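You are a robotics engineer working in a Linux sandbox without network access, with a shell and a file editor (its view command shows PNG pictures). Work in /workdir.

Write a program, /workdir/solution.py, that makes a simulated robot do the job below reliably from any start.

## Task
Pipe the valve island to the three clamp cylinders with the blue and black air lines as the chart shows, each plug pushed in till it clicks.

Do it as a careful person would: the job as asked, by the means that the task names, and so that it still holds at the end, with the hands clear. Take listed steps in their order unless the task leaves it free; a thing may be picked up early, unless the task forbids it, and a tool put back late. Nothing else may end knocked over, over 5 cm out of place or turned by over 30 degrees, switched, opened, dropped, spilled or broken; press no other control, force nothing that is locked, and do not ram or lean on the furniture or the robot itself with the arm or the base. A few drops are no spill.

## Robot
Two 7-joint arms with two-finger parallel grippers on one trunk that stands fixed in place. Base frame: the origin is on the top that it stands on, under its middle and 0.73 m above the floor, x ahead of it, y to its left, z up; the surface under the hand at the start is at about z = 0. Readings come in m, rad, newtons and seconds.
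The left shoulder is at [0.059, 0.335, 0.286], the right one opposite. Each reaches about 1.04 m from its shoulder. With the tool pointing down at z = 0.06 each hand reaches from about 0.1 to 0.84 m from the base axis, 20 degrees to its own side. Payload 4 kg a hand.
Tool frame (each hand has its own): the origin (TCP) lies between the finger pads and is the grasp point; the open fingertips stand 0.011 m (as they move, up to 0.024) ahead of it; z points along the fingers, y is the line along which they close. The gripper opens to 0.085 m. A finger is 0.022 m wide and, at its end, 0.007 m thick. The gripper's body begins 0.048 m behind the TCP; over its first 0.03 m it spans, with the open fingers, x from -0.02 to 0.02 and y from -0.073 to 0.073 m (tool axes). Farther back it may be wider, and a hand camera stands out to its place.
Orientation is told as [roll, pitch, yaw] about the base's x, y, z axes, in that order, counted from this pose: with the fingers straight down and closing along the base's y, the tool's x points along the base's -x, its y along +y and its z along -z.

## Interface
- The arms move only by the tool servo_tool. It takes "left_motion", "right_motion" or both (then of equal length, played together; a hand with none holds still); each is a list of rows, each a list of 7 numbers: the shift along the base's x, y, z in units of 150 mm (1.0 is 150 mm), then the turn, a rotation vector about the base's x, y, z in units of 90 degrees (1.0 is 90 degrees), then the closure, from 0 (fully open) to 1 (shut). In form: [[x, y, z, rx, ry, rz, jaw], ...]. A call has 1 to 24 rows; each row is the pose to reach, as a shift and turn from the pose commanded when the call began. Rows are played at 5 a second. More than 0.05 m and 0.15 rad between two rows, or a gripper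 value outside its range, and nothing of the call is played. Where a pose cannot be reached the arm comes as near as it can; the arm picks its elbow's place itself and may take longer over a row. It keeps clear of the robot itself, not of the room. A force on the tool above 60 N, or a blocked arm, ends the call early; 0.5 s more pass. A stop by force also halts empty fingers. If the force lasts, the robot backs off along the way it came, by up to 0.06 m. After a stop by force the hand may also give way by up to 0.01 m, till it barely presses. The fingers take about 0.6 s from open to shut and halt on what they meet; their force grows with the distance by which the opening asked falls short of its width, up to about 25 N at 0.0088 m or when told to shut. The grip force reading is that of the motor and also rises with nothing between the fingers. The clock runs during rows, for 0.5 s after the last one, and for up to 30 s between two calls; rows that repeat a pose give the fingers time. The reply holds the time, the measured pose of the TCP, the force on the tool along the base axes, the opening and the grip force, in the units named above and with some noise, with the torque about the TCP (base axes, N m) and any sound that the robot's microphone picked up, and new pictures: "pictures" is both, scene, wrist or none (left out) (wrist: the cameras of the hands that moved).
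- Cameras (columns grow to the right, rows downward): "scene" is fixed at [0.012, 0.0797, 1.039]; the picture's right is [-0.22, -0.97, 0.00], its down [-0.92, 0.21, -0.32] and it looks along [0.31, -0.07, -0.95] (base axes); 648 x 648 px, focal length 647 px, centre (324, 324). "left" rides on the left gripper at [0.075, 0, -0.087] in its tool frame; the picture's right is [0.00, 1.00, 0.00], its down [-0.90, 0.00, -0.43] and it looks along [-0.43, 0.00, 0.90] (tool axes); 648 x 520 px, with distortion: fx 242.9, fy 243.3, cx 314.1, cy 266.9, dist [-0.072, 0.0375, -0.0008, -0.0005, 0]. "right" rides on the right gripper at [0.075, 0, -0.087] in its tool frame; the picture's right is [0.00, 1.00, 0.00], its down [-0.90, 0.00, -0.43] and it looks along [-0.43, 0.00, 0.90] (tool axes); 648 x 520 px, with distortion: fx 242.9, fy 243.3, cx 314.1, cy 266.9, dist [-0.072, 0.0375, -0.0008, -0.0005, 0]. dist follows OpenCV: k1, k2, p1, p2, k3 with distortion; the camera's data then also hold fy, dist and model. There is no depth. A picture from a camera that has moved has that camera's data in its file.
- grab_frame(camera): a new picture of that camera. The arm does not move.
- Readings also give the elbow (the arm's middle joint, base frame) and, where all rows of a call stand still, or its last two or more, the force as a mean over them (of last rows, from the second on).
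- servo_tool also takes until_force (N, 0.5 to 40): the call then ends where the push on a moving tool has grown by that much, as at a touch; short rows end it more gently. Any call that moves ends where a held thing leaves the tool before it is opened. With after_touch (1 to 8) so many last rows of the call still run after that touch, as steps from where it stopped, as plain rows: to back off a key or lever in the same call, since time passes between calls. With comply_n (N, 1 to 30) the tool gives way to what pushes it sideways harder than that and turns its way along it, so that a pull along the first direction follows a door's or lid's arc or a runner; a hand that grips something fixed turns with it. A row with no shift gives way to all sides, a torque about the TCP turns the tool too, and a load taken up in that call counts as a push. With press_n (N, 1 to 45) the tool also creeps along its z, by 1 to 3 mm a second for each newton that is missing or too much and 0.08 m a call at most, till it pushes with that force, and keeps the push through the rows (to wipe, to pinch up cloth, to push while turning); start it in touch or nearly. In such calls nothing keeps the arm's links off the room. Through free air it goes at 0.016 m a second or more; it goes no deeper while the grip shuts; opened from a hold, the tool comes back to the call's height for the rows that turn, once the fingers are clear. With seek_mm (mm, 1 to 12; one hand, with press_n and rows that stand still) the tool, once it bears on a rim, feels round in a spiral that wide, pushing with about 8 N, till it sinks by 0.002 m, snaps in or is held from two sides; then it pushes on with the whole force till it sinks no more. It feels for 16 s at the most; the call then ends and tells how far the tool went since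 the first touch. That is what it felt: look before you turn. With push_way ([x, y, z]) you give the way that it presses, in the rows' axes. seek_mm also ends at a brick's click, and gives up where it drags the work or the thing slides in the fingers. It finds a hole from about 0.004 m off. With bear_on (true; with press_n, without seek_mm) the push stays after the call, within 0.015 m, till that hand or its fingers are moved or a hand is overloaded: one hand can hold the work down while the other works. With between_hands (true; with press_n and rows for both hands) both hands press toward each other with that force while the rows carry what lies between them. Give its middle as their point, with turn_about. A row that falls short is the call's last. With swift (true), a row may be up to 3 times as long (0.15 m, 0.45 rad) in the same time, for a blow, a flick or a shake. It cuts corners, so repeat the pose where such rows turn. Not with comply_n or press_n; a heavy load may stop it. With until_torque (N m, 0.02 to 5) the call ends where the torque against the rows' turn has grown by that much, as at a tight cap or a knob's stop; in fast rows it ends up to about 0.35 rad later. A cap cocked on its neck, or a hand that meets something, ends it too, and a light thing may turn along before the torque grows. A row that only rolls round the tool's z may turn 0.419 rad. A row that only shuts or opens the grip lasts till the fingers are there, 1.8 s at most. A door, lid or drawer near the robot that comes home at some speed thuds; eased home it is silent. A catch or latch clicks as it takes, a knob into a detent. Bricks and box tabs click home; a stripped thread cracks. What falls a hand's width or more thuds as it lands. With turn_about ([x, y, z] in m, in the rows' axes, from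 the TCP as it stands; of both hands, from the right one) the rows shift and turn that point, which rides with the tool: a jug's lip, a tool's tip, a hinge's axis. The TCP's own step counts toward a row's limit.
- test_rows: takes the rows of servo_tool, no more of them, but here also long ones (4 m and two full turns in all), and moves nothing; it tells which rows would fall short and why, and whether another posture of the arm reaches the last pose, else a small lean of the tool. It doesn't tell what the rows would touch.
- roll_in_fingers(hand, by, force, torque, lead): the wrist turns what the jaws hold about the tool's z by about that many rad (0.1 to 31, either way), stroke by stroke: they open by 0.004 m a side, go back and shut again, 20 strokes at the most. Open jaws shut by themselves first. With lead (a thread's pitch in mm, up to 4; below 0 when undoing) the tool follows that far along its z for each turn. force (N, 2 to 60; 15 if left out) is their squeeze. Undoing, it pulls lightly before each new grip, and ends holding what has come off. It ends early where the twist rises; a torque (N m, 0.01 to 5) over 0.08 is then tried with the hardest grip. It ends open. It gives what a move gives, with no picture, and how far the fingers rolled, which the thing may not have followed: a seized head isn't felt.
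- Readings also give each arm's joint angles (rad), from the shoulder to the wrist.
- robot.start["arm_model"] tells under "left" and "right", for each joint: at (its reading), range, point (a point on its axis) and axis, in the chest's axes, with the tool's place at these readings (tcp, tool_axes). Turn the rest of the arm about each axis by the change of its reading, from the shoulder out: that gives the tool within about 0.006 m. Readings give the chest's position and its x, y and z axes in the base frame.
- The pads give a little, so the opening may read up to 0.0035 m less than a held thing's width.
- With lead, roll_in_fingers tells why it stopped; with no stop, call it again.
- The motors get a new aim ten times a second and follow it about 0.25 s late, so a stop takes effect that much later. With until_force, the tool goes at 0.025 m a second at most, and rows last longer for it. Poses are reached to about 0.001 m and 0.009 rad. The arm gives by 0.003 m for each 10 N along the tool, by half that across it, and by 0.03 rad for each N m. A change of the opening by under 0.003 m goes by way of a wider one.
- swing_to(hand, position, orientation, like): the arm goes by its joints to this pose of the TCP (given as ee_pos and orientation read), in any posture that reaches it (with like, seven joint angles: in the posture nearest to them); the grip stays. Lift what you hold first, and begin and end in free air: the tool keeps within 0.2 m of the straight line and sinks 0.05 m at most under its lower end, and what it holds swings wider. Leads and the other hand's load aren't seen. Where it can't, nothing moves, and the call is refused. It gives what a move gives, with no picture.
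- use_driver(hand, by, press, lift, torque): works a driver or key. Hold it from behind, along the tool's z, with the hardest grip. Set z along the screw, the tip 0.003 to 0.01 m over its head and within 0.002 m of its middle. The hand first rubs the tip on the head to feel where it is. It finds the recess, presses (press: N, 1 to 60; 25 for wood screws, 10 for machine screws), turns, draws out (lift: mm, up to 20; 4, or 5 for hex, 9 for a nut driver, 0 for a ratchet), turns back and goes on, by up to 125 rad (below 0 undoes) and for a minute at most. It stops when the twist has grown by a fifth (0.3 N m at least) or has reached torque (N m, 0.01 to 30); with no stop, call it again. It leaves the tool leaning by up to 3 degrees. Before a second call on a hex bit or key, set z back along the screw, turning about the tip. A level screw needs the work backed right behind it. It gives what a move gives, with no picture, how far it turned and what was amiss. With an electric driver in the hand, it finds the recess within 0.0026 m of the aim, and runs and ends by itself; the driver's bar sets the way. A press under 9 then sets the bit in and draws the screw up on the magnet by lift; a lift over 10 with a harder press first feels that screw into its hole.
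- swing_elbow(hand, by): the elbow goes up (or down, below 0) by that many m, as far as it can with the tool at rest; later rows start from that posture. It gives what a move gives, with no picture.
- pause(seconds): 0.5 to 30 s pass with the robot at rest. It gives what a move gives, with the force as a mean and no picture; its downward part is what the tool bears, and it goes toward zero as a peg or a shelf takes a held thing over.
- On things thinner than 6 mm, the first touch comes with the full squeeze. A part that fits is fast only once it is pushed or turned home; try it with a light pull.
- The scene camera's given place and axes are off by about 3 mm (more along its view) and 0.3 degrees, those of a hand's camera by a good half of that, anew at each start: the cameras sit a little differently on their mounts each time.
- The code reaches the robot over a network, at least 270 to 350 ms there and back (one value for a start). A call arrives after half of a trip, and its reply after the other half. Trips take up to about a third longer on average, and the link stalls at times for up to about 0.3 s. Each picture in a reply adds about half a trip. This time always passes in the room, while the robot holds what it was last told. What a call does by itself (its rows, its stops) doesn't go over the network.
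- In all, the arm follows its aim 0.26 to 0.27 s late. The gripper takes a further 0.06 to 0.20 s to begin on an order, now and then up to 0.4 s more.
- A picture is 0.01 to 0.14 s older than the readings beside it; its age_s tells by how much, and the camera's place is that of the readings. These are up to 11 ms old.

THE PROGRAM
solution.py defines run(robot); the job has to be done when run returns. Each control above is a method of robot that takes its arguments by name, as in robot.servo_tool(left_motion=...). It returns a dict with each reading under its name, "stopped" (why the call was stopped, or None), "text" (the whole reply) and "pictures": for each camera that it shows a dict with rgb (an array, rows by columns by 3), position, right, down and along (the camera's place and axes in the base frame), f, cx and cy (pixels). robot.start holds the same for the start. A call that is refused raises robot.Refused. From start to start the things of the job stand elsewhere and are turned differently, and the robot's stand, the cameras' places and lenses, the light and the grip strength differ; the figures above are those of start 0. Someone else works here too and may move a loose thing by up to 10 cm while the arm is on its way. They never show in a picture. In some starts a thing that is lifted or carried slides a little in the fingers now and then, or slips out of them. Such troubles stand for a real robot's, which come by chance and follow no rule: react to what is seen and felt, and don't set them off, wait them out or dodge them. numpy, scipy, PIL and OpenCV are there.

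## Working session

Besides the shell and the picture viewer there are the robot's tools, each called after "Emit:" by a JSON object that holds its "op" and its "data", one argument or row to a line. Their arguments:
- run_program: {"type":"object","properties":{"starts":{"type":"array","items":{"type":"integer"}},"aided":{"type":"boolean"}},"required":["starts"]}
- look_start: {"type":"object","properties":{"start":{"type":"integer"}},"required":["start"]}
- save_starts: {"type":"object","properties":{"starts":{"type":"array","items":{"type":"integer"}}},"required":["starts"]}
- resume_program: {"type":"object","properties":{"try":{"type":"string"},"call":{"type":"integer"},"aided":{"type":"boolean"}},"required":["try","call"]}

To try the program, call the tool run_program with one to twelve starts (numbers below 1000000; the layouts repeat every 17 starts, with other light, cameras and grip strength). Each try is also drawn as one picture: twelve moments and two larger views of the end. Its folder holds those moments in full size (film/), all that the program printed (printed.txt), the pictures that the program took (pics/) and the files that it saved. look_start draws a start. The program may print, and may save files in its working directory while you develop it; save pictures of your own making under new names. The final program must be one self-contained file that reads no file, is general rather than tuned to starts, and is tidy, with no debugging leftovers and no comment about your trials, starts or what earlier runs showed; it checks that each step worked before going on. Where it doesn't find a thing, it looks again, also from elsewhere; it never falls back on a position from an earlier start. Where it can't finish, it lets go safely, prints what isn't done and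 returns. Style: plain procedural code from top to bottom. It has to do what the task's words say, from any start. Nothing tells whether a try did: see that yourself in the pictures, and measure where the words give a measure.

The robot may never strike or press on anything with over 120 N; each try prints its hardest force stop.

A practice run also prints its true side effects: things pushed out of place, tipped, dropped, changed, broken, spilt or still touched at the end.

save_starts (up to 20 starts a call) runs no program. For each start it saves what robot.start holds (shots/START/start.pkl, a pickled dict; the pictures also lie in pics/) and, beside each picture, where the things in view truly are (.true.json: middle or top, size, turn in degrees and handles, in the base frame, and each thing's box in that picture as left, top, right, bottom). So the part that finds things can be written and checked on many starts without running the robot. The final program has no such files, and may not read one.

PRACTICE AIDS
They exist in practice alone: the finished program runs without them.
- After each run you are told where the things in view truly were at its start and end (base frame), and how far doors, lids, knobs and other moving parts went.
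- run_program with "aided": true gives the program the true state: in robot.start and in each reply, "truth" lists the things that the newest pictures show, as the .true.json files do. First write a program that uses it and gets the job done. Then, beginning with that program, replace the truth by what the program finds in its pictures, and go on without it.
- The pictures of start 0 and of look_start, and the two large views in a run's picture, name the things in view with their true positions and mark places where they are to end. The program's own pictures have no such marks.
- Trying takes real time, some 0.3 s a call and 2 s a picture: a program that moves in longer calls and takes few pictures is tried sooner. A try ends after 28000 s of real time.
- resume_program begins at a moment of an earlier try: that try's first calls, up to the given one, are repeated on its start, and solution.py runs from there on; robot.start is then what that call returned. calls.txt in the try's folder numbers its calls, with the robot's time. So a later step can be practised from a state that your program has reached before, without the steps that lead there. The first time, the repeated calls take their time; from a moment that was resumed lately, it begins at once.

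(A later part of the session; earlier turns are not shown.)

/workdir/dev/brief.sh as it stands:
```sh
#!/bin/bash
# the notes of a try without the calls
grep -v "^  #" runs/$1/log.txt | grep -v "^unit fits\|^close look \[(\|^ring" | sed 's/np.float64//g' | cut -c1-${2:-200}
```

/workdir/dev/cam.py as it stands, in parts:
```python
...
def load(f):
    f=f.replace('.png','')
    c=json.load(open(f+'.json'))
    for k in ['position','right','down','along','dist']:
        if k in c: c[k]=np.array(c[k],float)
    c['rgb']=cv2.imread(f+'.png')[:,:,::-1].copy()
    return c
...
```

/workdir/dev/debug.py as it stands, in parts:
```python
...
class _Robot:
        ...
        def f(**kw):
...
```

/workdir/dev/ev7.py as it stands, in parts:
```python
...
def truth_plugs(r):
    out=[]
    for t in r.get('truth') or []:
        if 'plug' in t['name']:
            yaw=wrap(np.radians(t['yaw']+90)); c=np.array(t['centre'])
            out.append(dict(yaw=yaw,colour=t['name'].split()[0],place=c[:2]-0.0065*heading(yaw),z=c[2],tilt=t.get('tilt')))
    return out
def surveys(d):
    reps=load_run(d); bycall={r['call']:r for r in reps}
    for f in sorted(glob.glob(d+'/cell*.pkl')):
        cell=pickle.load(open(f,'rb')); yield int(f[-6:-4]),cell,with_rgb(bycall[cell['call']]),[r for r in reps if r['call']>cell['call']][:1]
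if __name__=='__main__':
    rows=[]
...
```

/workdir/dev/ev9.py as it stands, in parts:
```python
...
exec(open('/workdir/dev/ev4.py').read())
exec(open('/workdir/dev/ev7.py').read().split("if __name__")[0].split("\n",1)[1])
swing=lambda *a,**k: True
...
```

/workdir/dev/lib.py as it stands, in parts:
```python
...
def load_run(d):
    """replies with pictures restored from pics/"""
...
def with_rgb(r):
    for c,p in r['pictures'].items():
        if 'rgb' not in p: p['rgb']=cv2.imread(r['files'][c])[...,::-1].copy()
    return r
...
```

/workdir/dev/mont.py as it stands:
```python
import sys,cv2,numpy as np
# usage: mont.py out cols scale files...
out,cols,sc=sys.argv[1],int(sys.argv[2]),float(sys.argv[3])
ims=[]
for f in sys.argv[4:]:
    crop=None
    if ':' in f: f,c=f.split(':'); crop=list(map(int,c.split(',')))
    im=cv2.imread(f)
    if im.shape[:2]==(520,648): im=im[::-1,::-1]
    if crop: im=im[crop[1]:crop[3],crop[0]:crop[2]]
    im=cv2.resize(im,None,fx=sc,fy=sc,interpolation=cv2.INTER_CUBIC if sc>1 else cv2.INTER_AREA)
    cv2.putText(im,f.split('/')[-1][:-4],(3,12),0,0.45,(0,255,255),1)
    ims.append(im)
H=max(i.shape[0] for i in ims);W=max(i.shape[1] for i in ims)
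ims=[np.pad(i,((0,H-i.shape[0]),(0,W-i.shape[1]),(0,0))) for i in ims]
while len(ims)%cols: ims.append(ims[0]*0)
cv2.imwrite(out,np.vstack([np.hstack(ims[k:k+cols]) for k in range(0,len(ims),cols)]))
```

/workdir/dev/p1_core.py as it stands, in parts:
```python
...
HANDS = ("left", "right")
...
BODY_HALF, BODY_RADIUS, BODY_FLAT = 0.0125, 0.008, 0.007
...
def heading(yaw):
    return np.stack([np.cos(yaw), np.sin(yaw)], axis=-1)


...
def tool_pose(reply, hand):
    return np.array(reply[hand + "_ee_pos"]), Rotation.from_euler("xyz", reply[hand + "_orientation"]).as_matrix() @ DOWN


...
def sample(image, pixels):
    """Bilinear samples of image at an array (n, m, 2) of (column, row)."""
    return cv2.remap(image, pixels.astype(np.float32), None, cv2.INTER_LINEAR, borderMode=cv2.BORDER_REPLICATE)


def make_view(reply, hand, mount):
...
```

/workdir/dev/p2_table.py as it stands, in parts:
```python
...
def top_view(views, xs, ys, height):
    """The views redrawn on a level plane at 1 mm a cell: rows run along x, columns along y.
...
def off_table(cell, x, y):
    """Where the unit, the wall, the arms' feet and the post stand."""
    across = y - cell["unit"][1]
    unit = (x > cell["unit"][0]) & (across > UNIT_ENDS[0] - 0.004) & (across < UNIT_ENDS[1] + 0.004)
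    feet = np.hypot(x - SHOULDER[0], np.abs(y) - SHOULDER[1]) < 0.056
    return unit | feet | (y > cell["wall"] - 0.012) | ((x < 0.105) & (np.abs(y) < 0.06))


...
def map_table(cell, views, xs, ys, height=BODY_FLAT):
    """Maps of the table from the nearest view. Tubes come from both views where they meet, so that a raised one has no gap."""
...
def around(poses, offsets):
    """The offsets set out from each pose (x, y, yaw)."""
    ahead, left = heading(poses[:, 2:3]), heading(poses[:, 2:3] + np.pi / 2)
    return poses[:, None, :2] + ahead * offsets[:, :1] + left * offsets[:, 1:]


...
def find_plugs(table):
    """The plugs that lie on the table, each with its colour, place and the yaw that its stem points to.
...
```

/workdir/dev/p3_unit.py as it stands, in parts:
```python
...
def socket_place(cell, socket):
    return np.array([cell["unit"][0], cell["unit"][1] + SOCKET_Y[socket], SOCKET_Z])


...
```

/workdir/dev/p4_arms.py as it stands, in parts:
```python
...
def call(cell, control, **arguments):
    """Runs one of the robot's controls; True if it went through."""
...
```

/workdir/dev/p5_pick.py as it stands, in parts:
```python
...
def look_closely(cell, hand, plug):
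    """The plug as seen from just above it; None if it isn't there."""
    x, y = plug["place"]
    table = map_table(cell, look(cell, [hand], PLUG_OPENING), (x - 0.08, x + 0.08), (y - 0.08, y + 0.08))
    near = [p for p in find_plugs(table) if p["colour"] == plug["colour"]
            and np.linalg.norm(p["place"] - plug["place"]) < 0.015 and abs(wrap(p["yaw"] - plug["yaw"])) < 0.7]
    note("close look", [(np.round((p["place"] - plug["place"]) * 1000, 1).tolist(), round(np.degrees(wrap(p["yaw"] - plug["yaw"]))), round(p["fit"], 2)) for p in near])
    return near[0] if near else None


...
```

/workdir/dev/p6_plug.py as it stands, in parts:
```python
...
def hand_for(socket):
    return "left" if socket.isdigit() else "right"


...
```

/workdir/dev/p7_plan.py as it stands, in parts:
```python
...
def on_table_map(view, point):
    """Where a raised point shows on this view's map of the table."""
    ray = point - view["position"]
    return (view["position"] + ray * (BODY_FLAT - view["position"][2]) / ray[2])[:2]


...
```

```bash
cd /workdir; cat > dev/held.py <<'EOF'
exec(open('/workdir/dev/lib.py').read())
import re
for d in sys.argv[1:]:
    L=open(f'/workdir/runs/{d}/log.txt').read().split('\n')
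    reps={r['call']:r for r in load_run('/workdir/runs/'+d)}
    print(d)
    for i,l in enumerate(L):
        if l.startswith('grip '): g=l
        if l.startswith('ring'):
            n=int(re.search(r'#(\d+)',L[i-1]).group(1)); r=reps[n]; h=list(r['pictures'])[0]
            tcp,turn=tool_pose(r,h)
            ps=[t for t in r['truth'] if 'plug' in t['name']]
            hold=np.array(eval(re.search(r'hold (\[.*?\])',g).group(1)))/1000
            want=tcp+turn@hold+(0.0065,0,0)
            t=min(ps,key=lambda t:np.linalg.norm(t['centre']-want))
            res=[m.split('[')[0][:1]+'%.0f/%.1f'%(float(m.split('[')[1].split(',')[0]),float(m.split('[')[1].split(',')[2].split(']')[0]))+m.split()[-1][0] for m in L[i:i+16] if 'depth' in m]
            print('  #%d'%n,g.split()[1:3],'dz',g.split()[-2][:4],'err',np.round((t['centre']-want)*1000),{k:v for k,v in t.items() if k in('yaw','tilt','size','up')},res[:2],os.path.basename(r['files'][h]))
EOF
python3 dev/held.py 018_start0 018_start8 018_start16 018_start3; python3 -c "
import pickle
r=pickle.load(open('/workdir/runs/018_start0/replies.pkl','rb'))[7]
print([t for t in r['truth'] if 'plug' in t['name']][:2])"
```

```text
018_start0
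  #16 ['0', '0'] dz 0.58 err [ -11. -126.  -35.] {'size': [0.016, 0.014, 0.038], 'yaw': -180.0, 'tilt': 90} ['d2/0.1T'] 021_right.png
  #30 ['0', '0'] dz 2.28 err [-154.   94.  -35.] {'size': [0.016, 0.014, 0.038], 'yaw': 2.0, 'tilt': 90} ['d-9/-1.6F', 's-0/3.5F'] 040_left.png
  #58 ['0', '0'] dz 2.68 err [-155.   94.  -35.] {'size': [0.016, 0.014, 0.038], 'yaw': -8.0, 'tilt': 90} ['d3/-1.6F', 'h-6/-0.1F'] 078_left.png
  #80 ['30', '0'] dz 1.35 err [-156.   95.  -36.] {'size': [0.016, 0.014, 0.038], 'yaw': -8.0, 'tilt': 90} ['d3/-1.3F', 'h-5/0.3F'] 107_left.png
  #107 ['30', '0'] dz 1.35 err [   1. -124.  -29.] {'size': [0.016, 0.014, 0.038], 'yaw': -179.0, 'tilt': 90} ['d0/-1.6T'] 140_right.png
018_start8
  #23 ['0', '10'] dz 0.66 err [  14. -108.  -35.] {'size': [0.016, 0.014, 0.038], 'yaw': -179.0, 'tilt': 90} ['d3/-0.0T'] 032_right.png
  #41 ['0', '0'] dz 2.58 err [-77.  74. -35.] {'size': [0.016, 0.014, 0.038], 'yaw': -3.0, 'tilt': 90} ['d-12/0.1F', 's-7/4.0F'] 055_left.png
  #61 ['0', '0'] dz 0.18 err [-76.  77. -36.] {'size': [0.016, 0.014, 0.038], 'yaw': -3.0, 'tilt': 90} ['d3/-0.2T'] 081_left.png
  #78 ['0', '0'] dz 0.78 err [-1.  0. -0.] {'size': [0.016, 0.014, 0.038], 'yaw': -90.0, 'tilt': 90} ['d2/0.3T'] 102_left.png
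  #94 ['0', '0'] dz 3.38 err [-2.  0.  5.] {'size': [0.016, 0.014, 0.038], 'yaw': 92.0, 'tilt': 93} ['d-11/-0.8F', 's3/-4.5T'] 121_right.png
  #113 ['0', '0'] dz 0.88 err [-1. -0.  1.] {'size': [0.016, 0.014, 0.038], 'yaw': -90.0, 'tilt': 91} ['d2/-0.2T'] 142_left.png
  #131 ['-5', '0'] dz -0.4 err [-1. -0.  1.] {'size': [0.016, 0.014, 0.038], 'yaw': -90.0, 'tilt': 90} ['d2/-0.4T'] 163_right.png
  #164 ['35', '0'] dz 0.09 err [-4. -0. -0.] {'size': [0.016, 0.014, 0.038], 'yaw': -92.0, 'tilt': 91} ['d4/-0.7T'] 200_right.png
  #181 ['15', '0'] dz 1.56 err [-2. -1. -0.] {'size': [0.016, 0.014, 0.038], 'yaw': -91.0, 'tilt': 89} ['d4/-1.1T'] 219_left.png
  #196 ['15', '0'] dz 2.36 err [-0. -1. -1.] {'size': [0.016, 0.014, 0.038], 'yaw': -92.0, 'tilt': 92} ['d1/-0.7T'] 236_right.png
  #211 ['0', '0'] dz -0.5 err [-1. -0.  0.] {'size': [0.016, 0.014, 0.038], 'yaw': -90.0, 'tilt': 90} ['d3/0.3T'] 252_left.png
  #227 ['35', '0'] dz 0.19 err [-6. -0. -0.] {'size': [0.016, 0.014, 0.038], 'yaw': -91.0, 'tilt': 91} ['d7/-0.5T'] 269_right.png
  #241 ['0', '0'] dz 0.48 err [-2. -0. -0.] {'size': [0.016, 0.014, 0.038], 'yaw': -88.0, 'tilt': 89} ['d4/0.3T'] 285_left.png
018_start16
  #17 ['0', '0'] dz -0.6 err [-2. -0.  1.] {'size': [0.016, 0.014, 0.038], 'yaw': -90.0, 'tilt': 93} ['d-10/-2.1F', 's5/-2.3T'] 023_left.png
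  #36 ['0', '0'] dz 2.38 err [-5. -0.  4.] {'size': [0.016, 0.014, 0.038], 'yaw': -90.0, 'tilt': 90} ['d4/-3.6F', 'h-2/-1.0T'] 050_right.png
  #54 ['0', '0'] dz 1.78 err [ 15.  81. -35.] {'size': [0.016, 0.014, 0.038], 'yaw': -12.0, 'tilt': 90} ['d2/-0.1T'] 073_left.png
  #72 ['0', '0'] dz 1.68 err [ 28.  87. -26.] {'size': [0.016, 0.014, 0.038], 'yaw': -89.0, 'tilt': 90} ['d1/-1.2F', 'h-6/0.4F'] 095_right.png
  #93 ['5', '0'] dz 1.91 err [23. 88. -1.] {'size': [0.016, 0.014, 0.038], 'yaw': -89.0, 'tilt': 90} ['d-4/0.1F', 'h-6/0.5F'] 119_right.png
  #114 ['10', '0'] dz 0.94 err [23. 88. -1.] {'size': [0.016, 0.014, 0.038], 'yaw': -90.0, 'tilt': 90} ['d-4/-0.2F', 'h-5/-0.1F'] 143_right.png
  #137 ['10', '0'] dz 0.94 err [ 22.  81. -30.] {'size': [0.016, 0.014, 0.038], 'yaw': -18.0, 'tilt': 90} ['d0/-0.4T'] 170_left.png
  #170 ['0', '0'] dz 1.88 err [ 17.  16. -34.] {'size': [0.016, 0.014, 0.038], 'yaw': 12.0, 'tilt': 90} ['d-5/-1.0T'] 207_right.png
  #203 ['0', '-15'] dz 0.90 err [-5. -0. -1.] {'size': [0.016, 0.014, 0.038], 'yaw': -91.0, 'tilt': 89} ['d5/0.4T'] 244_right.png
018_start3
  #21 ['0', '0'] dz 1.08 err [-1.  0. -0.] {'size': [0.016, 0.014, 0.038], 'yaw': -90.0, 'tilt': 90} ['d2/-0.2T'] 029_left.png
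  #36 ['0', '0'] dz 1.08 err [ 6. -1.  1.] {'size': [0.016, 0.014, 0.038], 'yaw': -90.0, 'tilt': 90} ['d-1/0.3T'] 048_left.png
  #51 ['0', '0'] dz 1.08 err [5. 0. 1.] {'size': [0.016, 0.014, 0.038], 'yaw': -91.0, 'tilt': 92} ['d0/0.1T'] 068_left.png
  #68 ['0', '0'] dz 1.08 err [ 6. -0.  0.] {'size': [0.016, 0.014, 0.038], 'yaw': -90.0, 'tilt': 91} ['d-12/-0.6F', 's1/1.3T'] 089_left.png
  #83 ['0', '0'] dz 1.08 err [ 6. -0. -0.] {'size': [0.016, 0.014, 0.038], 'yaw': -90.0, 'tilt': 90} ['d0/0.4T'] 107_left.png
  #97 ['0', '0'] dz 1.08 err [ 6. -0.  0.] {'size': [0.016, 0.014, 0.038], 'yaw': -90.0, 'tilt': 91} ['d-1/-0.1T'] 123_left.png
  #113 ['0', '0'] dz 2.58 err [-2.  0.  3.] {'size': [0.016, 0.014, 0.038], 'yaw': -90.0, 'tilt': 90} ['d2/-2.5T'] 142_right.png
  #127 ['0', '-5'] dz -0.4 err [  21. -111.    0.] {'size': [0.016, 0.014, 0.038], 'yaw': -90.0, 'tilt': 91} ['d1/0.2T'] 158_left.png
  #142 ['0', '0'] dz 0.58 err [21. 87.  0.] {'size': [0.016, 0.014, 0.038], 'yaw': -90.0, 'tilt': 91} ['d2/0.0T'] 175_right.png
  #156 ['5', '0'] dz 0.31 err [-1.  0. -0.] {'size': [0.016, 0.014, 0.038], 'yaw': -90.0, 'tilt': 91} ['d1/-0.1T'] 191_left.png
  #171 ['0', '0'] dz -0.1 err [-1.  0. -0.] {'size': [0.016, 0.014, 0.038], 'yaw': -90.0, 'tilt': 90} ['d1/0.1T'] 208_right.png
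  #195 ['40', '0'] dz 0.22 err [ 4. -1. -1.] {'size': [0.016, 0.014, 0.038], 'yaw': -97.0, 'tilt': 87} ['d-18/-0.1F', 's-8/1.1F'] 234_left.png
  #214 ['0', '0'] dz -0.1 err [-0. -0. -0.] {'size': [0.016, 0.014, 0.038], 'yaw': -90.0, 'tilt': 89} ['d1/0.2T'] 255_right.png
  #232 ['0', '0'] dz -0.7 err [-2. -0.  0.] {'size': [0.016, 0.014, 0.038], 'yaw': -90.0, 'tilt': 90} ['d2/-0.1T'] 274_left.png
  #246 ['10', '0'] dz 1.74 err [-1.  1.  1.] {'size': [0.016, 0.014, 0.038], 'yaw': -89.0, 'tilt': 90} ['d1/-0.6T'] 290_right.png
  #261 ['5', '0'] dz -0.0 err [-1. -0.  0.] {'size': [0.016, 0.014, 0.038], 'yaw': -90.0, 'tilt': 90} ['d2/0.1T'] 306_left.png
  #286 ['30', '0'] dz 0.05 err [-1.  0.  0.] {'size': [0.016, 0.014, 0.038], 'yaw': -89.0, 'tilt': 90} ['d2/-1.1T'] 333_left.png
  #301 ['10', '0'] dz 2.24 err [-2. -1. -0.] {'size': [0.016, 0.014, 0.038], 'yaw': -92.0, 'tilt': 90} ['d3/-0.1T'] 349_right.png
[{'name': 'blue air plug', 'centre': [0.232, 0.176, 0.007], 'size': [0.016, 0.014, 0.038], 'yaw': -8.0, 'tilt': 90, 'foot_top_z': [0.0, 0.014]}, {'name': 'blue air plug', 'centre': [0.155, -0.358, 0.007], 'size': [0.016, 0.014, 0.038], 'yaw': 172.0, 'tilt': 90, 'foot_top_z': [0.0, 0.014]}]
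```

```bash
cd /workdir; c=240,150,410,330; python3 dev/mont.py v/a.png 4 2.2 runs/018_start8/pics/102_left.png:$c runs/018_start8/pics/121_right.png:$c runs/018_start8/pics/200_right.png:$c runs/018_start8/pics/055_left.png:$c runs/018_start16/pics/050_right.png:$c runs/018_start16/pics/095_right.png:$c runs/018_start16/pics/119_right.png:$c runs/018_start16/pics/143_right.png:$c runs/018_start0/pics/040_left.png:$c runs/018_start0/pics/078_left.png:$c runs/018_start0/pics/107_left.png:$c runs/018_start3/pics/234_left.png:$c; dev/brief.sh 018_start3 170 | sed -n 2,45p
```

```text
first end [(-3.41, '6', [0.463, 0.345], 0.38, ((0.0), inf, -9, -68)), (-3.36, 'B IN', [0.452, -0.181], 0.38, ((0.87), (0.1), -8, -69)), (-3.26, '3', [0.427, 0.278], 0.45,
hover left [0.4633, 0.3452] 92 tilt 0 lean 0
grip 0 0 hold [-3.6942, -0.0, 19.4746] off [-0.3586, -0.069, 1.0842] 0.0163
tow [0.4523, -0.1811] to [0.3816, -0.1104] -45 cost 0.5356 hand [0.2261, 0.0452, 0.425] [0.2261, 0.0452, 0.5017]
seat 6 tilt 0 roll 0
depth [2.2634, -0.5909, -0.1746] True
=== round 0 socket 6 OK
second end 6 B IN calm True True near [0.3816, -0.1104] [(1.74, [0.225, 0.171], 0.27, True, -68), (1.74, [0.225, 0.207], 0.27, True, -34), (1.74, [0.225, 0.207], 0.27, Tr
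stuck: unplug 6
seat 6 tilt 0 roll 0
depth [-0.6308, -0.3221, 0.3] True
=== round 1 socket B IN --
second end 6 B IN calm True True near [0.2251, 0.1712] [(0.79, [0.224, 0.208], 0.28, True, -33), (0.79, [0.224, 0.208], 0.28, True, -76), (1.22, [0.225, 0.171], 0.27, Tru
stuck: unplug 6
seat 6 tilt 0 roll 0
depth [0.3692, 0.3448, 0.1] True
=== round 2 socket B IN --
second end 6 B IN calm True True near [0.2241, 0.2078] [(1.14, [0.225, 0.211], 0.28, True, -33), (1.55, [0.225, 0.173], 0.25, True, -68), (2.33, [0.264, 0.004], 0.2, True
stuck: unplug 6
seat 6 tilt 0 roll 0
depth [-11.7308, -0.0305, -0.6] False
seek depth [1.0692, -0.1305, 1.3] True
=== round 3 socket B IN --
second end 6 B IN calm True True near [0.2254, 0.2105] [(1.43, [0.225, 0.173], 0.27, True, -68), (1.69, [0.224, 0.209], 0.27, True, -33), (1.69, [0.224, 0.209], 0.27, Tru
stuck: unplug 6
seat 6 tilt 0 roll 0
depth [0.2692, -0.3627, 0.4] True
=== round 4 socket B IN --
second end 6 B IN calm True True near [0.2248, 0.1734] [(1.68, [0.225, 0.173], 0.27, True, -68), (1.79, [0.226, 0.212], 0.28, True, -33), (1.79, [0.226, 0.212], 0.28, Tru
stuck: unplug 6
seat 6 tilt 0 roll 0
depth [-0.5308, -0.0839, -0.1] True
=== round 5 socket B IN --
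second end 6 B IN calm True True near [0.2251, 0.1732] [(1.83, [0.302, -0.047], 0.26, True, -16), (1.88, [0.225, 0.21], 0.27, True, -33), (1.88, [0.225, 0.21], 0.27, True
hover right [0.3016, -0.0474] -59 tilt 0 lean 0
grip 0 0 hold [-3.2711, -0.0, 20.991] off [1.3407, 0.5734, 2.5842] 0.0141
seat B IN tilt 0 roll 0
depth [2.4403, -0.0606, -2.491] True
=== round 6 socket B IN OK
first end [(-3.24, '3', [0.427, 0.278], 0.45, ((0.22), (0.0), -10, -31)), (-3.14, 'A OUT', [0.403, -0.249], 0.46, ((0.0), (0.52), -9, -48)), (-2.68, 'A IN', [0.257, -0.05
hover left [0.4275, 0.278] 89 tilt 0 lean -5
grip 0 -5 hold [-3.0674, 0.0, 19.2627] off [0.2472, 0.3868, -0.4738] 0.0159
seat 3 tilt 0 roll 0
depth [0.9366, -0.0114, 0.2373] True
```

View /workdir/v/a.png

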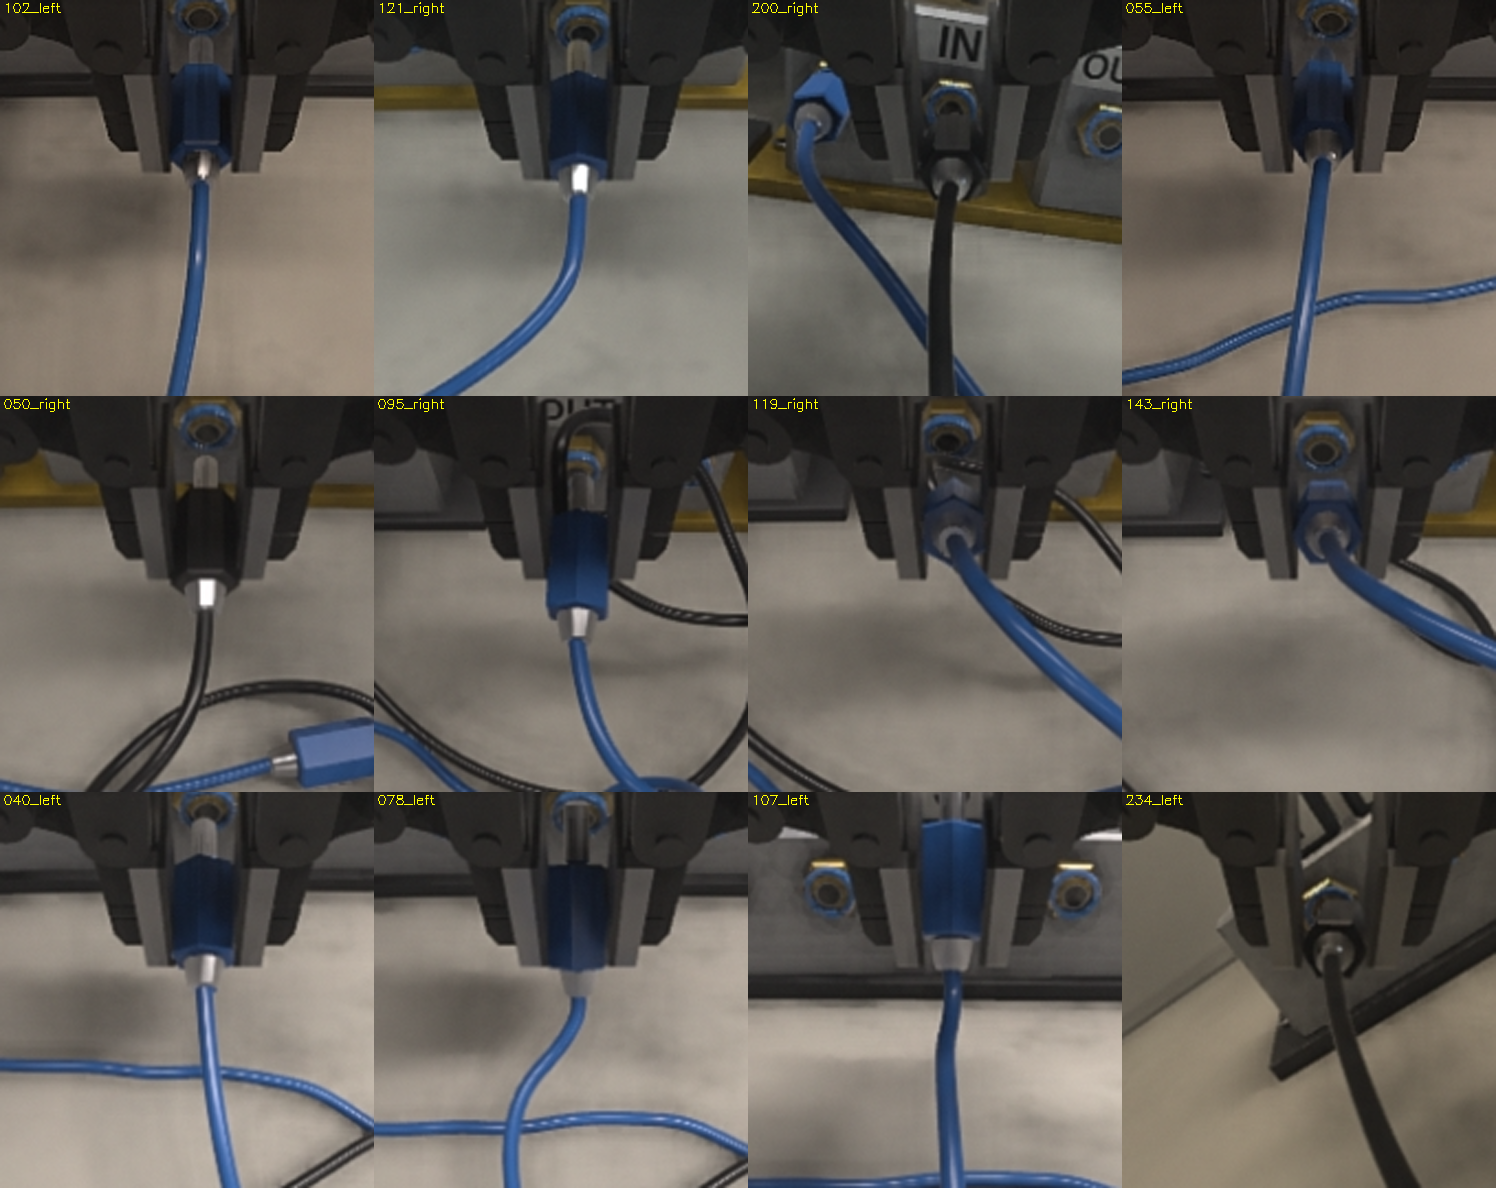

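```bash
cd /workdir; cat > dev/closeups.py <<'EOF'
exec(open('/workdir/dev/lib.py').read())
import re
# usage: closeups.py run:call(of the ring look or any later call) ...  -> the close look before it
ims=[]
for a in sys.argv[1:]:
    d,n=a.split(':'); n=int(n)
    L=open(f'/workdir/runs/{d}/log.txt').read().split('\n')
    reps={r['call']:r for r in load_run('/workdir/runs/'+d)}
    cs=[int(re.search(r'#(\d+)',L[i-1]).group(1)) for i,l in enumerate(L) if l.startswith('close look')]
    c=max(k for k in cs if k<=n); r=reps[c]; h=list(r['pictures'])[0]
    im=cv2.imread(r['files'][h])[::-1,::-1][170:340,240:410]
    im=cv2.resize(im,None,fx=2.2,fy=2.2,interpolation=cv2.INTER_CUBIC); cv2.putText(im,a+' #%d'%c,(3,14),0,0.5,(0,255,255),1); ims.append(im)
while len(ims)%4: ims.append(ims[0]*0)
cv2.imwrite('/workdir/v/a.png',np.vstack([np.hstack(ims[k:k+4]) for k in range(0,len(ims),4)]))
EOF
python3 dev/closeups.py 018_start0:30 018_start0:58 018_start0:80 018_start8:41 018_start8:94 018_start16:36 018_start16:72 018_start16:93 018_start16:114 018_start16:170 018_start3:195 018_start3:113
```

```text
(no output)
```

View /workdir/v/a.png

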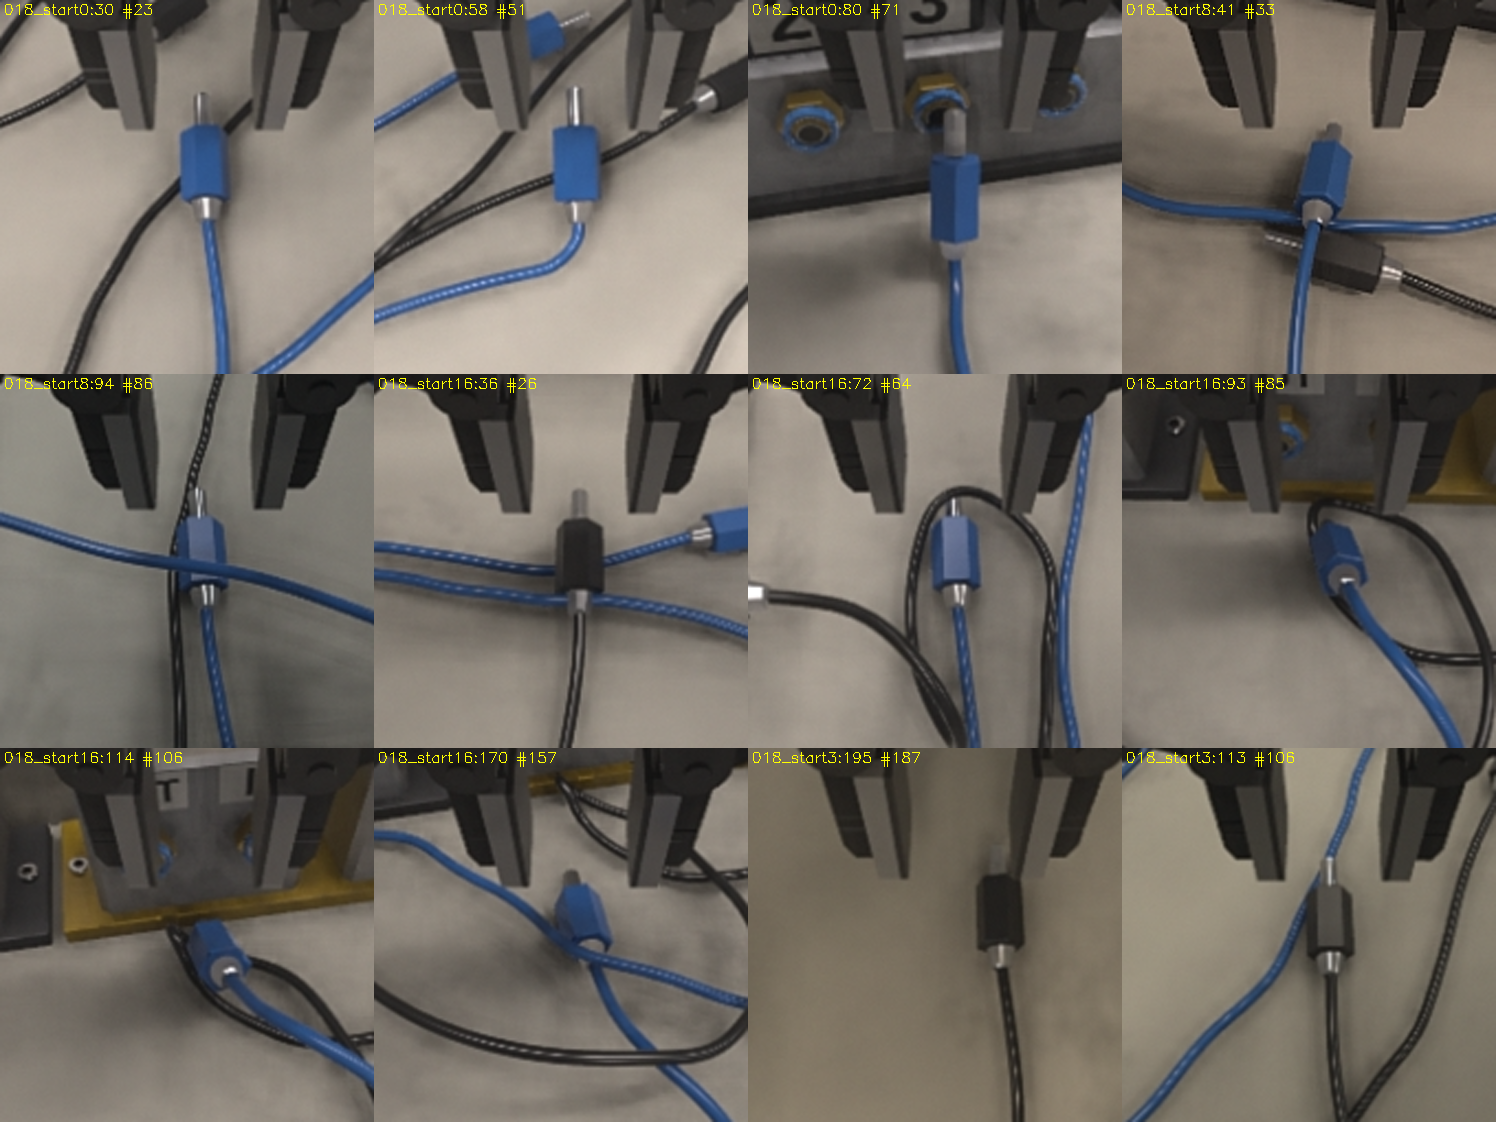

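```bash
cd /workdir; cat > dev/topv.py <<'EOF'
exec(open('/workdir/dev/ev7.py').read().split("if __name__")[0])
# usage: topv.py scale run:round ...   rgb top view with found plugs (red) and truth (green)
sc=float(sys.argv[1]); ims=[]
for a in sys.argv[2:]:
    d,n=a.split(':')
    for m,cell,r,_ in surveys('/workdir/runs/'+d):
        if m!=int(n): continue
        views=[make_view(r,h,cell['mount'][h]) for h in HANDS]; X,Y=cell['unit']
        xs,ys=(0.1,0.52),(Y-0.3,Y+0.6)
        x,y,layers=top_view(views,xs,ys,BODY_FLAT)
        rgb=np.where((layers[0][2]==0)[...,None],layers[0][0],layers[1][0])
        im=cv2.resize(rgb[...,::-1].clip(0,255).astype(np.uint8),None,fx=sc,fy=sc,interpolation=cv2.INTER_CUBIC)
        table=map_table(cell,views,xs,ys); f=lambda q: tuple((((q-table['origin'])/0.001+.5)*sc)[::-1].astype(int).tolist())
        ps=find_plugs(table)
        for p in ps: cv2.arrowedLine(im,f(p['place']+0.02*heading(p['yaw'])),f(p['place']+0.04*heading(p['yaw'])),(0,0,255),1)
        im=np.ascontiguousarray(im[::-1,::-1])
        for p in ps:
            u,v=f(p['place']); cv2.putText(im,'%d'%(100*p['fit']),(im.shape[1]-u-8,im.shape[0]-v-16),0,.4,(0,0,255),1)
        cv2.putText(im,a,(3,14),0,0.5,(0,255,255),1); ims.append(im[:int(419*sc),:int(899*sc)])
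cv2.imwrite('/workdir/v/a.png',np.vstack(ims))
EOF
python3 dev/topv.py 1.4 018_start3:1 018_start16:9 018_start1:12
```

```text
(no output)
```

View /workdir/v/a.png

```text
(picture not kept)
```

```bash
cd /workdir; dev/brief.sh 018_start1 150 | grep -v "^seat\|^grip" | sed -n 16,75p
```

```text
taut 0.5094 True
depth [3.945, 0.0411, -0.0044] True
=== round 3 socket 6 OK
first end [(-2.88, '5', [0.291, 0.278], 0.42, ((0.09), inf, -15, -26)), (-2.54, '1', [0.332, 0.35], 0.38, ((0.0), (0.0), -8, -49)), (-2.5, '5', [0.412
hover left [0.2907, 0.2783] 131 tilt 5 lean 0
tow [0.4663, -0.2097] to [0.3955, -0.139] -45 cost 0.6364 hand [0.1834, 0.0731, 0.34] [0.1834, 0.0731, 0.4558]
depth [4.5431, 0.2229, 0.1098] True
=== round 4 socket 5 OK
second end 5 C OUT calm True True near [0.3955, -0.139] [(0.44, [0.394, -0.1], 0.39, True, -26), (0.81, [0.394, -0.1], 0.39, True, -13), (2.52, [0.236
hover right [0.3936, -0.0997] -180 tilt 0 lean 0
close look []
=== round 5 socket C OUT --
second end 5 C OUT calm True True near [0.3955, -0.139] [(0.93, [0.393, -0.1], 0.37, True, -26), (1.29, [0.393, -0.1], 0.37, True, -14), (2.54, [0.236
hover right [0.3926, -0.0997] -178 tilt 0 lean 0
close look []
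=== round 6 socket C OUT --
second end 5 C OUT calm True True near [0.3955, -0.139] [(1.42, [0.393, -0.1], 0.38, True, -26), (1.81, [0.393, -0.1], 0.38, True, -13), (2.52, [0.236
stuck: unplug 5
tow [0.393, -0.0997] to [0.3701, -0.0443] -68 cost 0.2978 hand [0.2553, 0.2329, 0.3872] [0.2553, 0.2329, 0.4558]
=== round 7 socket C OUT --
first end [(-2.52, '1', [0.333, 0.35], 0.38, ((0.0), (0.0), -7, -28)), (-2.14, 'A IN', [0.303, -0.173], 0.3, ((0.0), (0.0), -7, -60)), (-1.99, 'A IN',
hover left [0.3327, 0.3498] 89 tilt 0 lean 0
depth [3.9654, 0.1569, 0.0072] True
=== round 8 socket 1 OK
second end 1 A IN calm True True near [0.3028, -0.1727] [(0.35, [0.301, -0.165], 0.3, True, -19), (1.39, [0.305, -0.068], 0.25, True, -27), (1.83, [0.
hover right [0.3006, -0.1649] -91 tilt 0 lean 0
depth [2.9361, 0.0861, -0.0915] True
=== round 9 socket A IN OK
first end [(-2.96, '4', [0.301, -0.012], 0.32, ((0.0), (0.0), -26, -32)), (-2.95, 'C IN', [0.301, -0.012], 0.32, ((0.0), (0.0), -22, -52)), (-2.07, 'C
hover left [0.3014, -0.012] 99 tilt 0 lean 0
pick failed [-0.8512, -1.119, -0.0158] 0.0032
=== round 10 socket 4 --
first end [(-2.27, '4', [0.305, 0.037], 0.27, ((0.0), (0.0), -25, -36)), (-2.22, 'C OUT', [0.409, -0.099], 0.34, ((0.0), (0.1), -15, -16)), (-1.98, 'C
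hover left [0.3054, 0.037] 78 tilt 0 lean 0
pick failed [0.6542, -1.3354, 1.1842] 0.0028
=== round 11 socket 4 --
first end [(-2.45, '4', [0.303, -0.012], 0.32, ((0.0), (0.0), -25, -31)), (-2.19, 'C IN', [0.303, -0.012], 0.32, ((0.0), (0.0), -28, -31)), (-2.13, 'C
hover left [0.3034, -0.0123] 96 tilt 0 lean 0
pick failed [-1.787, 1.5081, 1.2842] 0.0026
=== round 12 socket 4 --
first end [(-2.22, 'C OUT', [0.408, -0.098], 0.34, ((0.0), (0.1), -16, -17)), (-1.98, 'C OUT', [0.236, -0.209], 0.5, ((0.26), (0.1), -7, -22)), (-1.93
hover right [0.4084, -0.0979] -21 tilt 0 lean 0
depth [2.4945, 12.5861, -3.1975] False
home depth [-2.8055, 6.2861, -1.8975] False
=== round 13 socket C OUT --
first end [(-2.62, '1', [0.44, 0.14], 0.35, ((1.53), (0.0), -23, -40)), (-2.57, 'C OUT', [0.379, -0.246], 0.41, ((0.0), inf, -28, -112)), (-2.13, 'A I
hover left [0.4398, 0.14] 112 tilt -35 lean -5
pick failed [-3.3455, 0.3385, -0.5209] 0.0
=== round 14 socket 1 --
first end [(-2.81, 'A IN', [0.37, -0.267], 0.37, ((0.0), (0.0), -25, -46)), (-2.65, 'A IN', [0.359, -0.096], 0.31, ((0.0), (0.0), -25, -31)), (-2.58, 
hover right [0.37, -0.267] -161 tilt 0 lean 0
depth [0.0495, 0.2356, 0.5122] False
home depth [-1.4505, -0.2644, 0.2122] False
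home depth [-2.1505, 0.0356, -1.0878] True
=== round 15 socket A IN OK
second end A IN 1 calm False False near [0.3947, 0.126] [(1.06, [0.343, -0.036], 0.3, False, -35), (1.18, [0.343, -0.036], 0.3, False, -31), (1.86, [0
hover left [0.3426, -0.0363] -85 tilt 0 lean 0
close look []
=== round 16 socket 1 --
second end A IN 1 calm False False near [0.3947, 0.126] [(1.49, [0.344, -0.041], 0.31, False, -35), (1.74, [0.421, -0.091], 0.26, False, -30), (1.74, 
```

```bash
cd /workdir; cat > dev/mkdata.py <<'EOF'
exec(open('/workdir/dev/ev7.py').read().split("if __name__")[0])
import re
def ratio_map(cell,views,xs,ys):
    x,y,layers=top_view(views,xs,ys,BODY_FLAT); out=np.ones(x.shape+(3,),np.float32); ok=np.zeros(x.shape,bool)
    for rgb,seen,farther in layers:
        seen=seen&~off_table(cell,x,y)
        filled = cv2.blur(rgb * seen[..., None], (91, 91)) / (cv2.blur(seen.astype(np.float32), (91, 91))[..., None] + 1e-4)
        rgb = np.where(seen[..., None], rgb, filled).clip(0, 255)
        closed = cv2.morphologyEx(cv2.GaussianBlur(rgb, (0, 0), 1.5), cv2.MORPH_CLOSE, np.ones((21, 21), np.uint8))
        ratio = rgb / (np.maximum(cv2.blur(closed, (7, 7)), cv2.medianBlur(rgb.astype(np.uint8), 51)) + 1)
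        m=seen&(farther==0); out[m]=ratio[m]; ok|=m
    return (out*128).clip(0,255).astype(np.uint8),ok
os.makedirs('/workdir/data',exist_ok=True)
for d in sys.argv[1:]:
    items=[]; last=None
    reps={r['call']:r for r in load_run('/workdir/runs/'+d)}
    for n,cell,r,nxt in surveys('/workdir/runs/'+d):
        tp=truth_plugs(r); key=np.array([p['place'] for p in tp])
        if last is not None and key.shape==last.shape and np.abs(key-last).max()<0.004 and n%3: continue
        last=key; X,Y=cell['unit']; xs,ys=(0.08,X+0.06),(Y-0.32,Y+0.62)
        views=[make_view(r,h,cell['mount'][h]) for h in HANDS]
        m,ok=ratio_map(cell,views,xs,ys)
        seated=[on_table_map(views[HANDS.index(hand_for(s))], socket_place(cell, s) - (0.02, 0, 0)) for s in cell["plugged"]]
        items.append(dict(name=f'{d}:{n}',kind='survey',ratio=m,ok=ok,origin=np.array([xs[0],ys[0]]),truth=tp,seated=seated,X=X))
        for p in r['pictures'].values(): p.pop('rgb',None)
    L=open(f'/workdir/runs/{d}/log.txt').read().split('\n')
    for i,l in enumerate(L):
        if l.startswith('close look'):
            r=with_rgb(reps[int(re.search(r'#(\d+)',L[i-1]).group(1))]); h=list(r['pictures'])[0]
            v=make_view(r,h,cell['mount'][h]); c=v['tcp'][:2]+0.02*v['turn'][:2,2]; xs,ys=(c[0]-.08,c[0]+.08),(c[1]-.08,c[1]+.08)
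            m,ok=ratio_map(cell,[v],xs,ys)
            items.append(dict(name=f'{d}#{r["call"]}',kind='close',ratio=m,ok=ok,origin=np.array([xs[0],ys[0]]),truth=truth_plugs(r),seated=[],X=X))
            for p in r['pictures'].values(): p.pop('rgb',None)
    pickle.dump(items,open(f'/workdir/data/{d}.pkl','wb')); print(d,len(items),flush=True)
EOF
(python3 dev/mkdata.py 017_start0 017_start1 017_start3 017_start7 018_start0 &  python3 dev/mkdata.py 018_start1 018_start3 018_start6 018_start8 018_start16; wait); du -sh data; df -h /workdir | tail -1
```

```text
017_start0 20
018_start1 36
017_start1 19
017_start3 9
018_start3 32
018_start6 25
017_start7 31
018_start0 9
018_start8 29
018_start16 30
204M	data
/dev/vda        252G  2.4G   79G   3% /
```

```bash
cd /workdir; cat > dev/d0.py <<'EOF'
exec(open('/workdir/dev/lib.py').read())
def items():
    for f in sorted(glob.glob('/workdir/data/0*.pkl')):
        for it in pickle.load(open(f,'rb')): yield it
A,C=np.meshgrid(np.arange(-36,37),np.arange(-18,19),indexing='ij'); OFF=np.stack([A,C],-1).reshape(-1,2)/1000
def cut(it,pose):
    pts=around(np.array([pose]),OFF).reshape(A.shape+(2,))
    return sample(it['ratio'],((pts-it['origin'])/0.001)[...,::-1]), sample(it['ok'].astype(np.uint8),((pts-it['origin'])/0.001)[...,::-1]).mean()
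EOF
cat > dev/d1.py <<'EOF'
exec(open('/workdir/dev/d0.py').read())
P={}
for it in items():
    for t in it['truth']:
        if t['z']<0.013:
            q=(t['place']-it['origin'])/0.001
            if (q<25).any() or (q>np.array(it['ok'].shape)-25).any(): continue
            im,ok=cut(it,np.r_[t['place'],t['yaw']])
            if ok>0.8: P.setdefault((it['kind'],t['colour']),[]).append(im)
rows=[]
rng=np.random.default_rng(0)
for k,v in sorted(P.items()):
    print(k,len(v)); v=np.array(v)
    order=np.argsort(v[:,28:45,13:24,0].mean(axis=(1,2)))
    pick=[v.mean(0).astype(np.uint8)]+[v[order[int(i)]] for i in np.r_[np.linspace(0,len(v)*.8,6),np.linspace(len(v)*.85,len(v)-1,9)]]
    rows.append(np.hstack([cv2.resize((p[::-1,::-1,::-1]*1.4).clip(0,255).astype(np.uint8),None,fx=2.6,fy=2.6,interpolation=cv2.INTER_CUBIC) for p in pick]))
cv2.imwrite('/workdir/v/a.png',np.vstack(rows))
EOF
python3 dev/d1.py
```

```text
('close', 'black') 54
('close', 'blue') 21
('survey', 'black') 494
('survey', 'blue') 347
```

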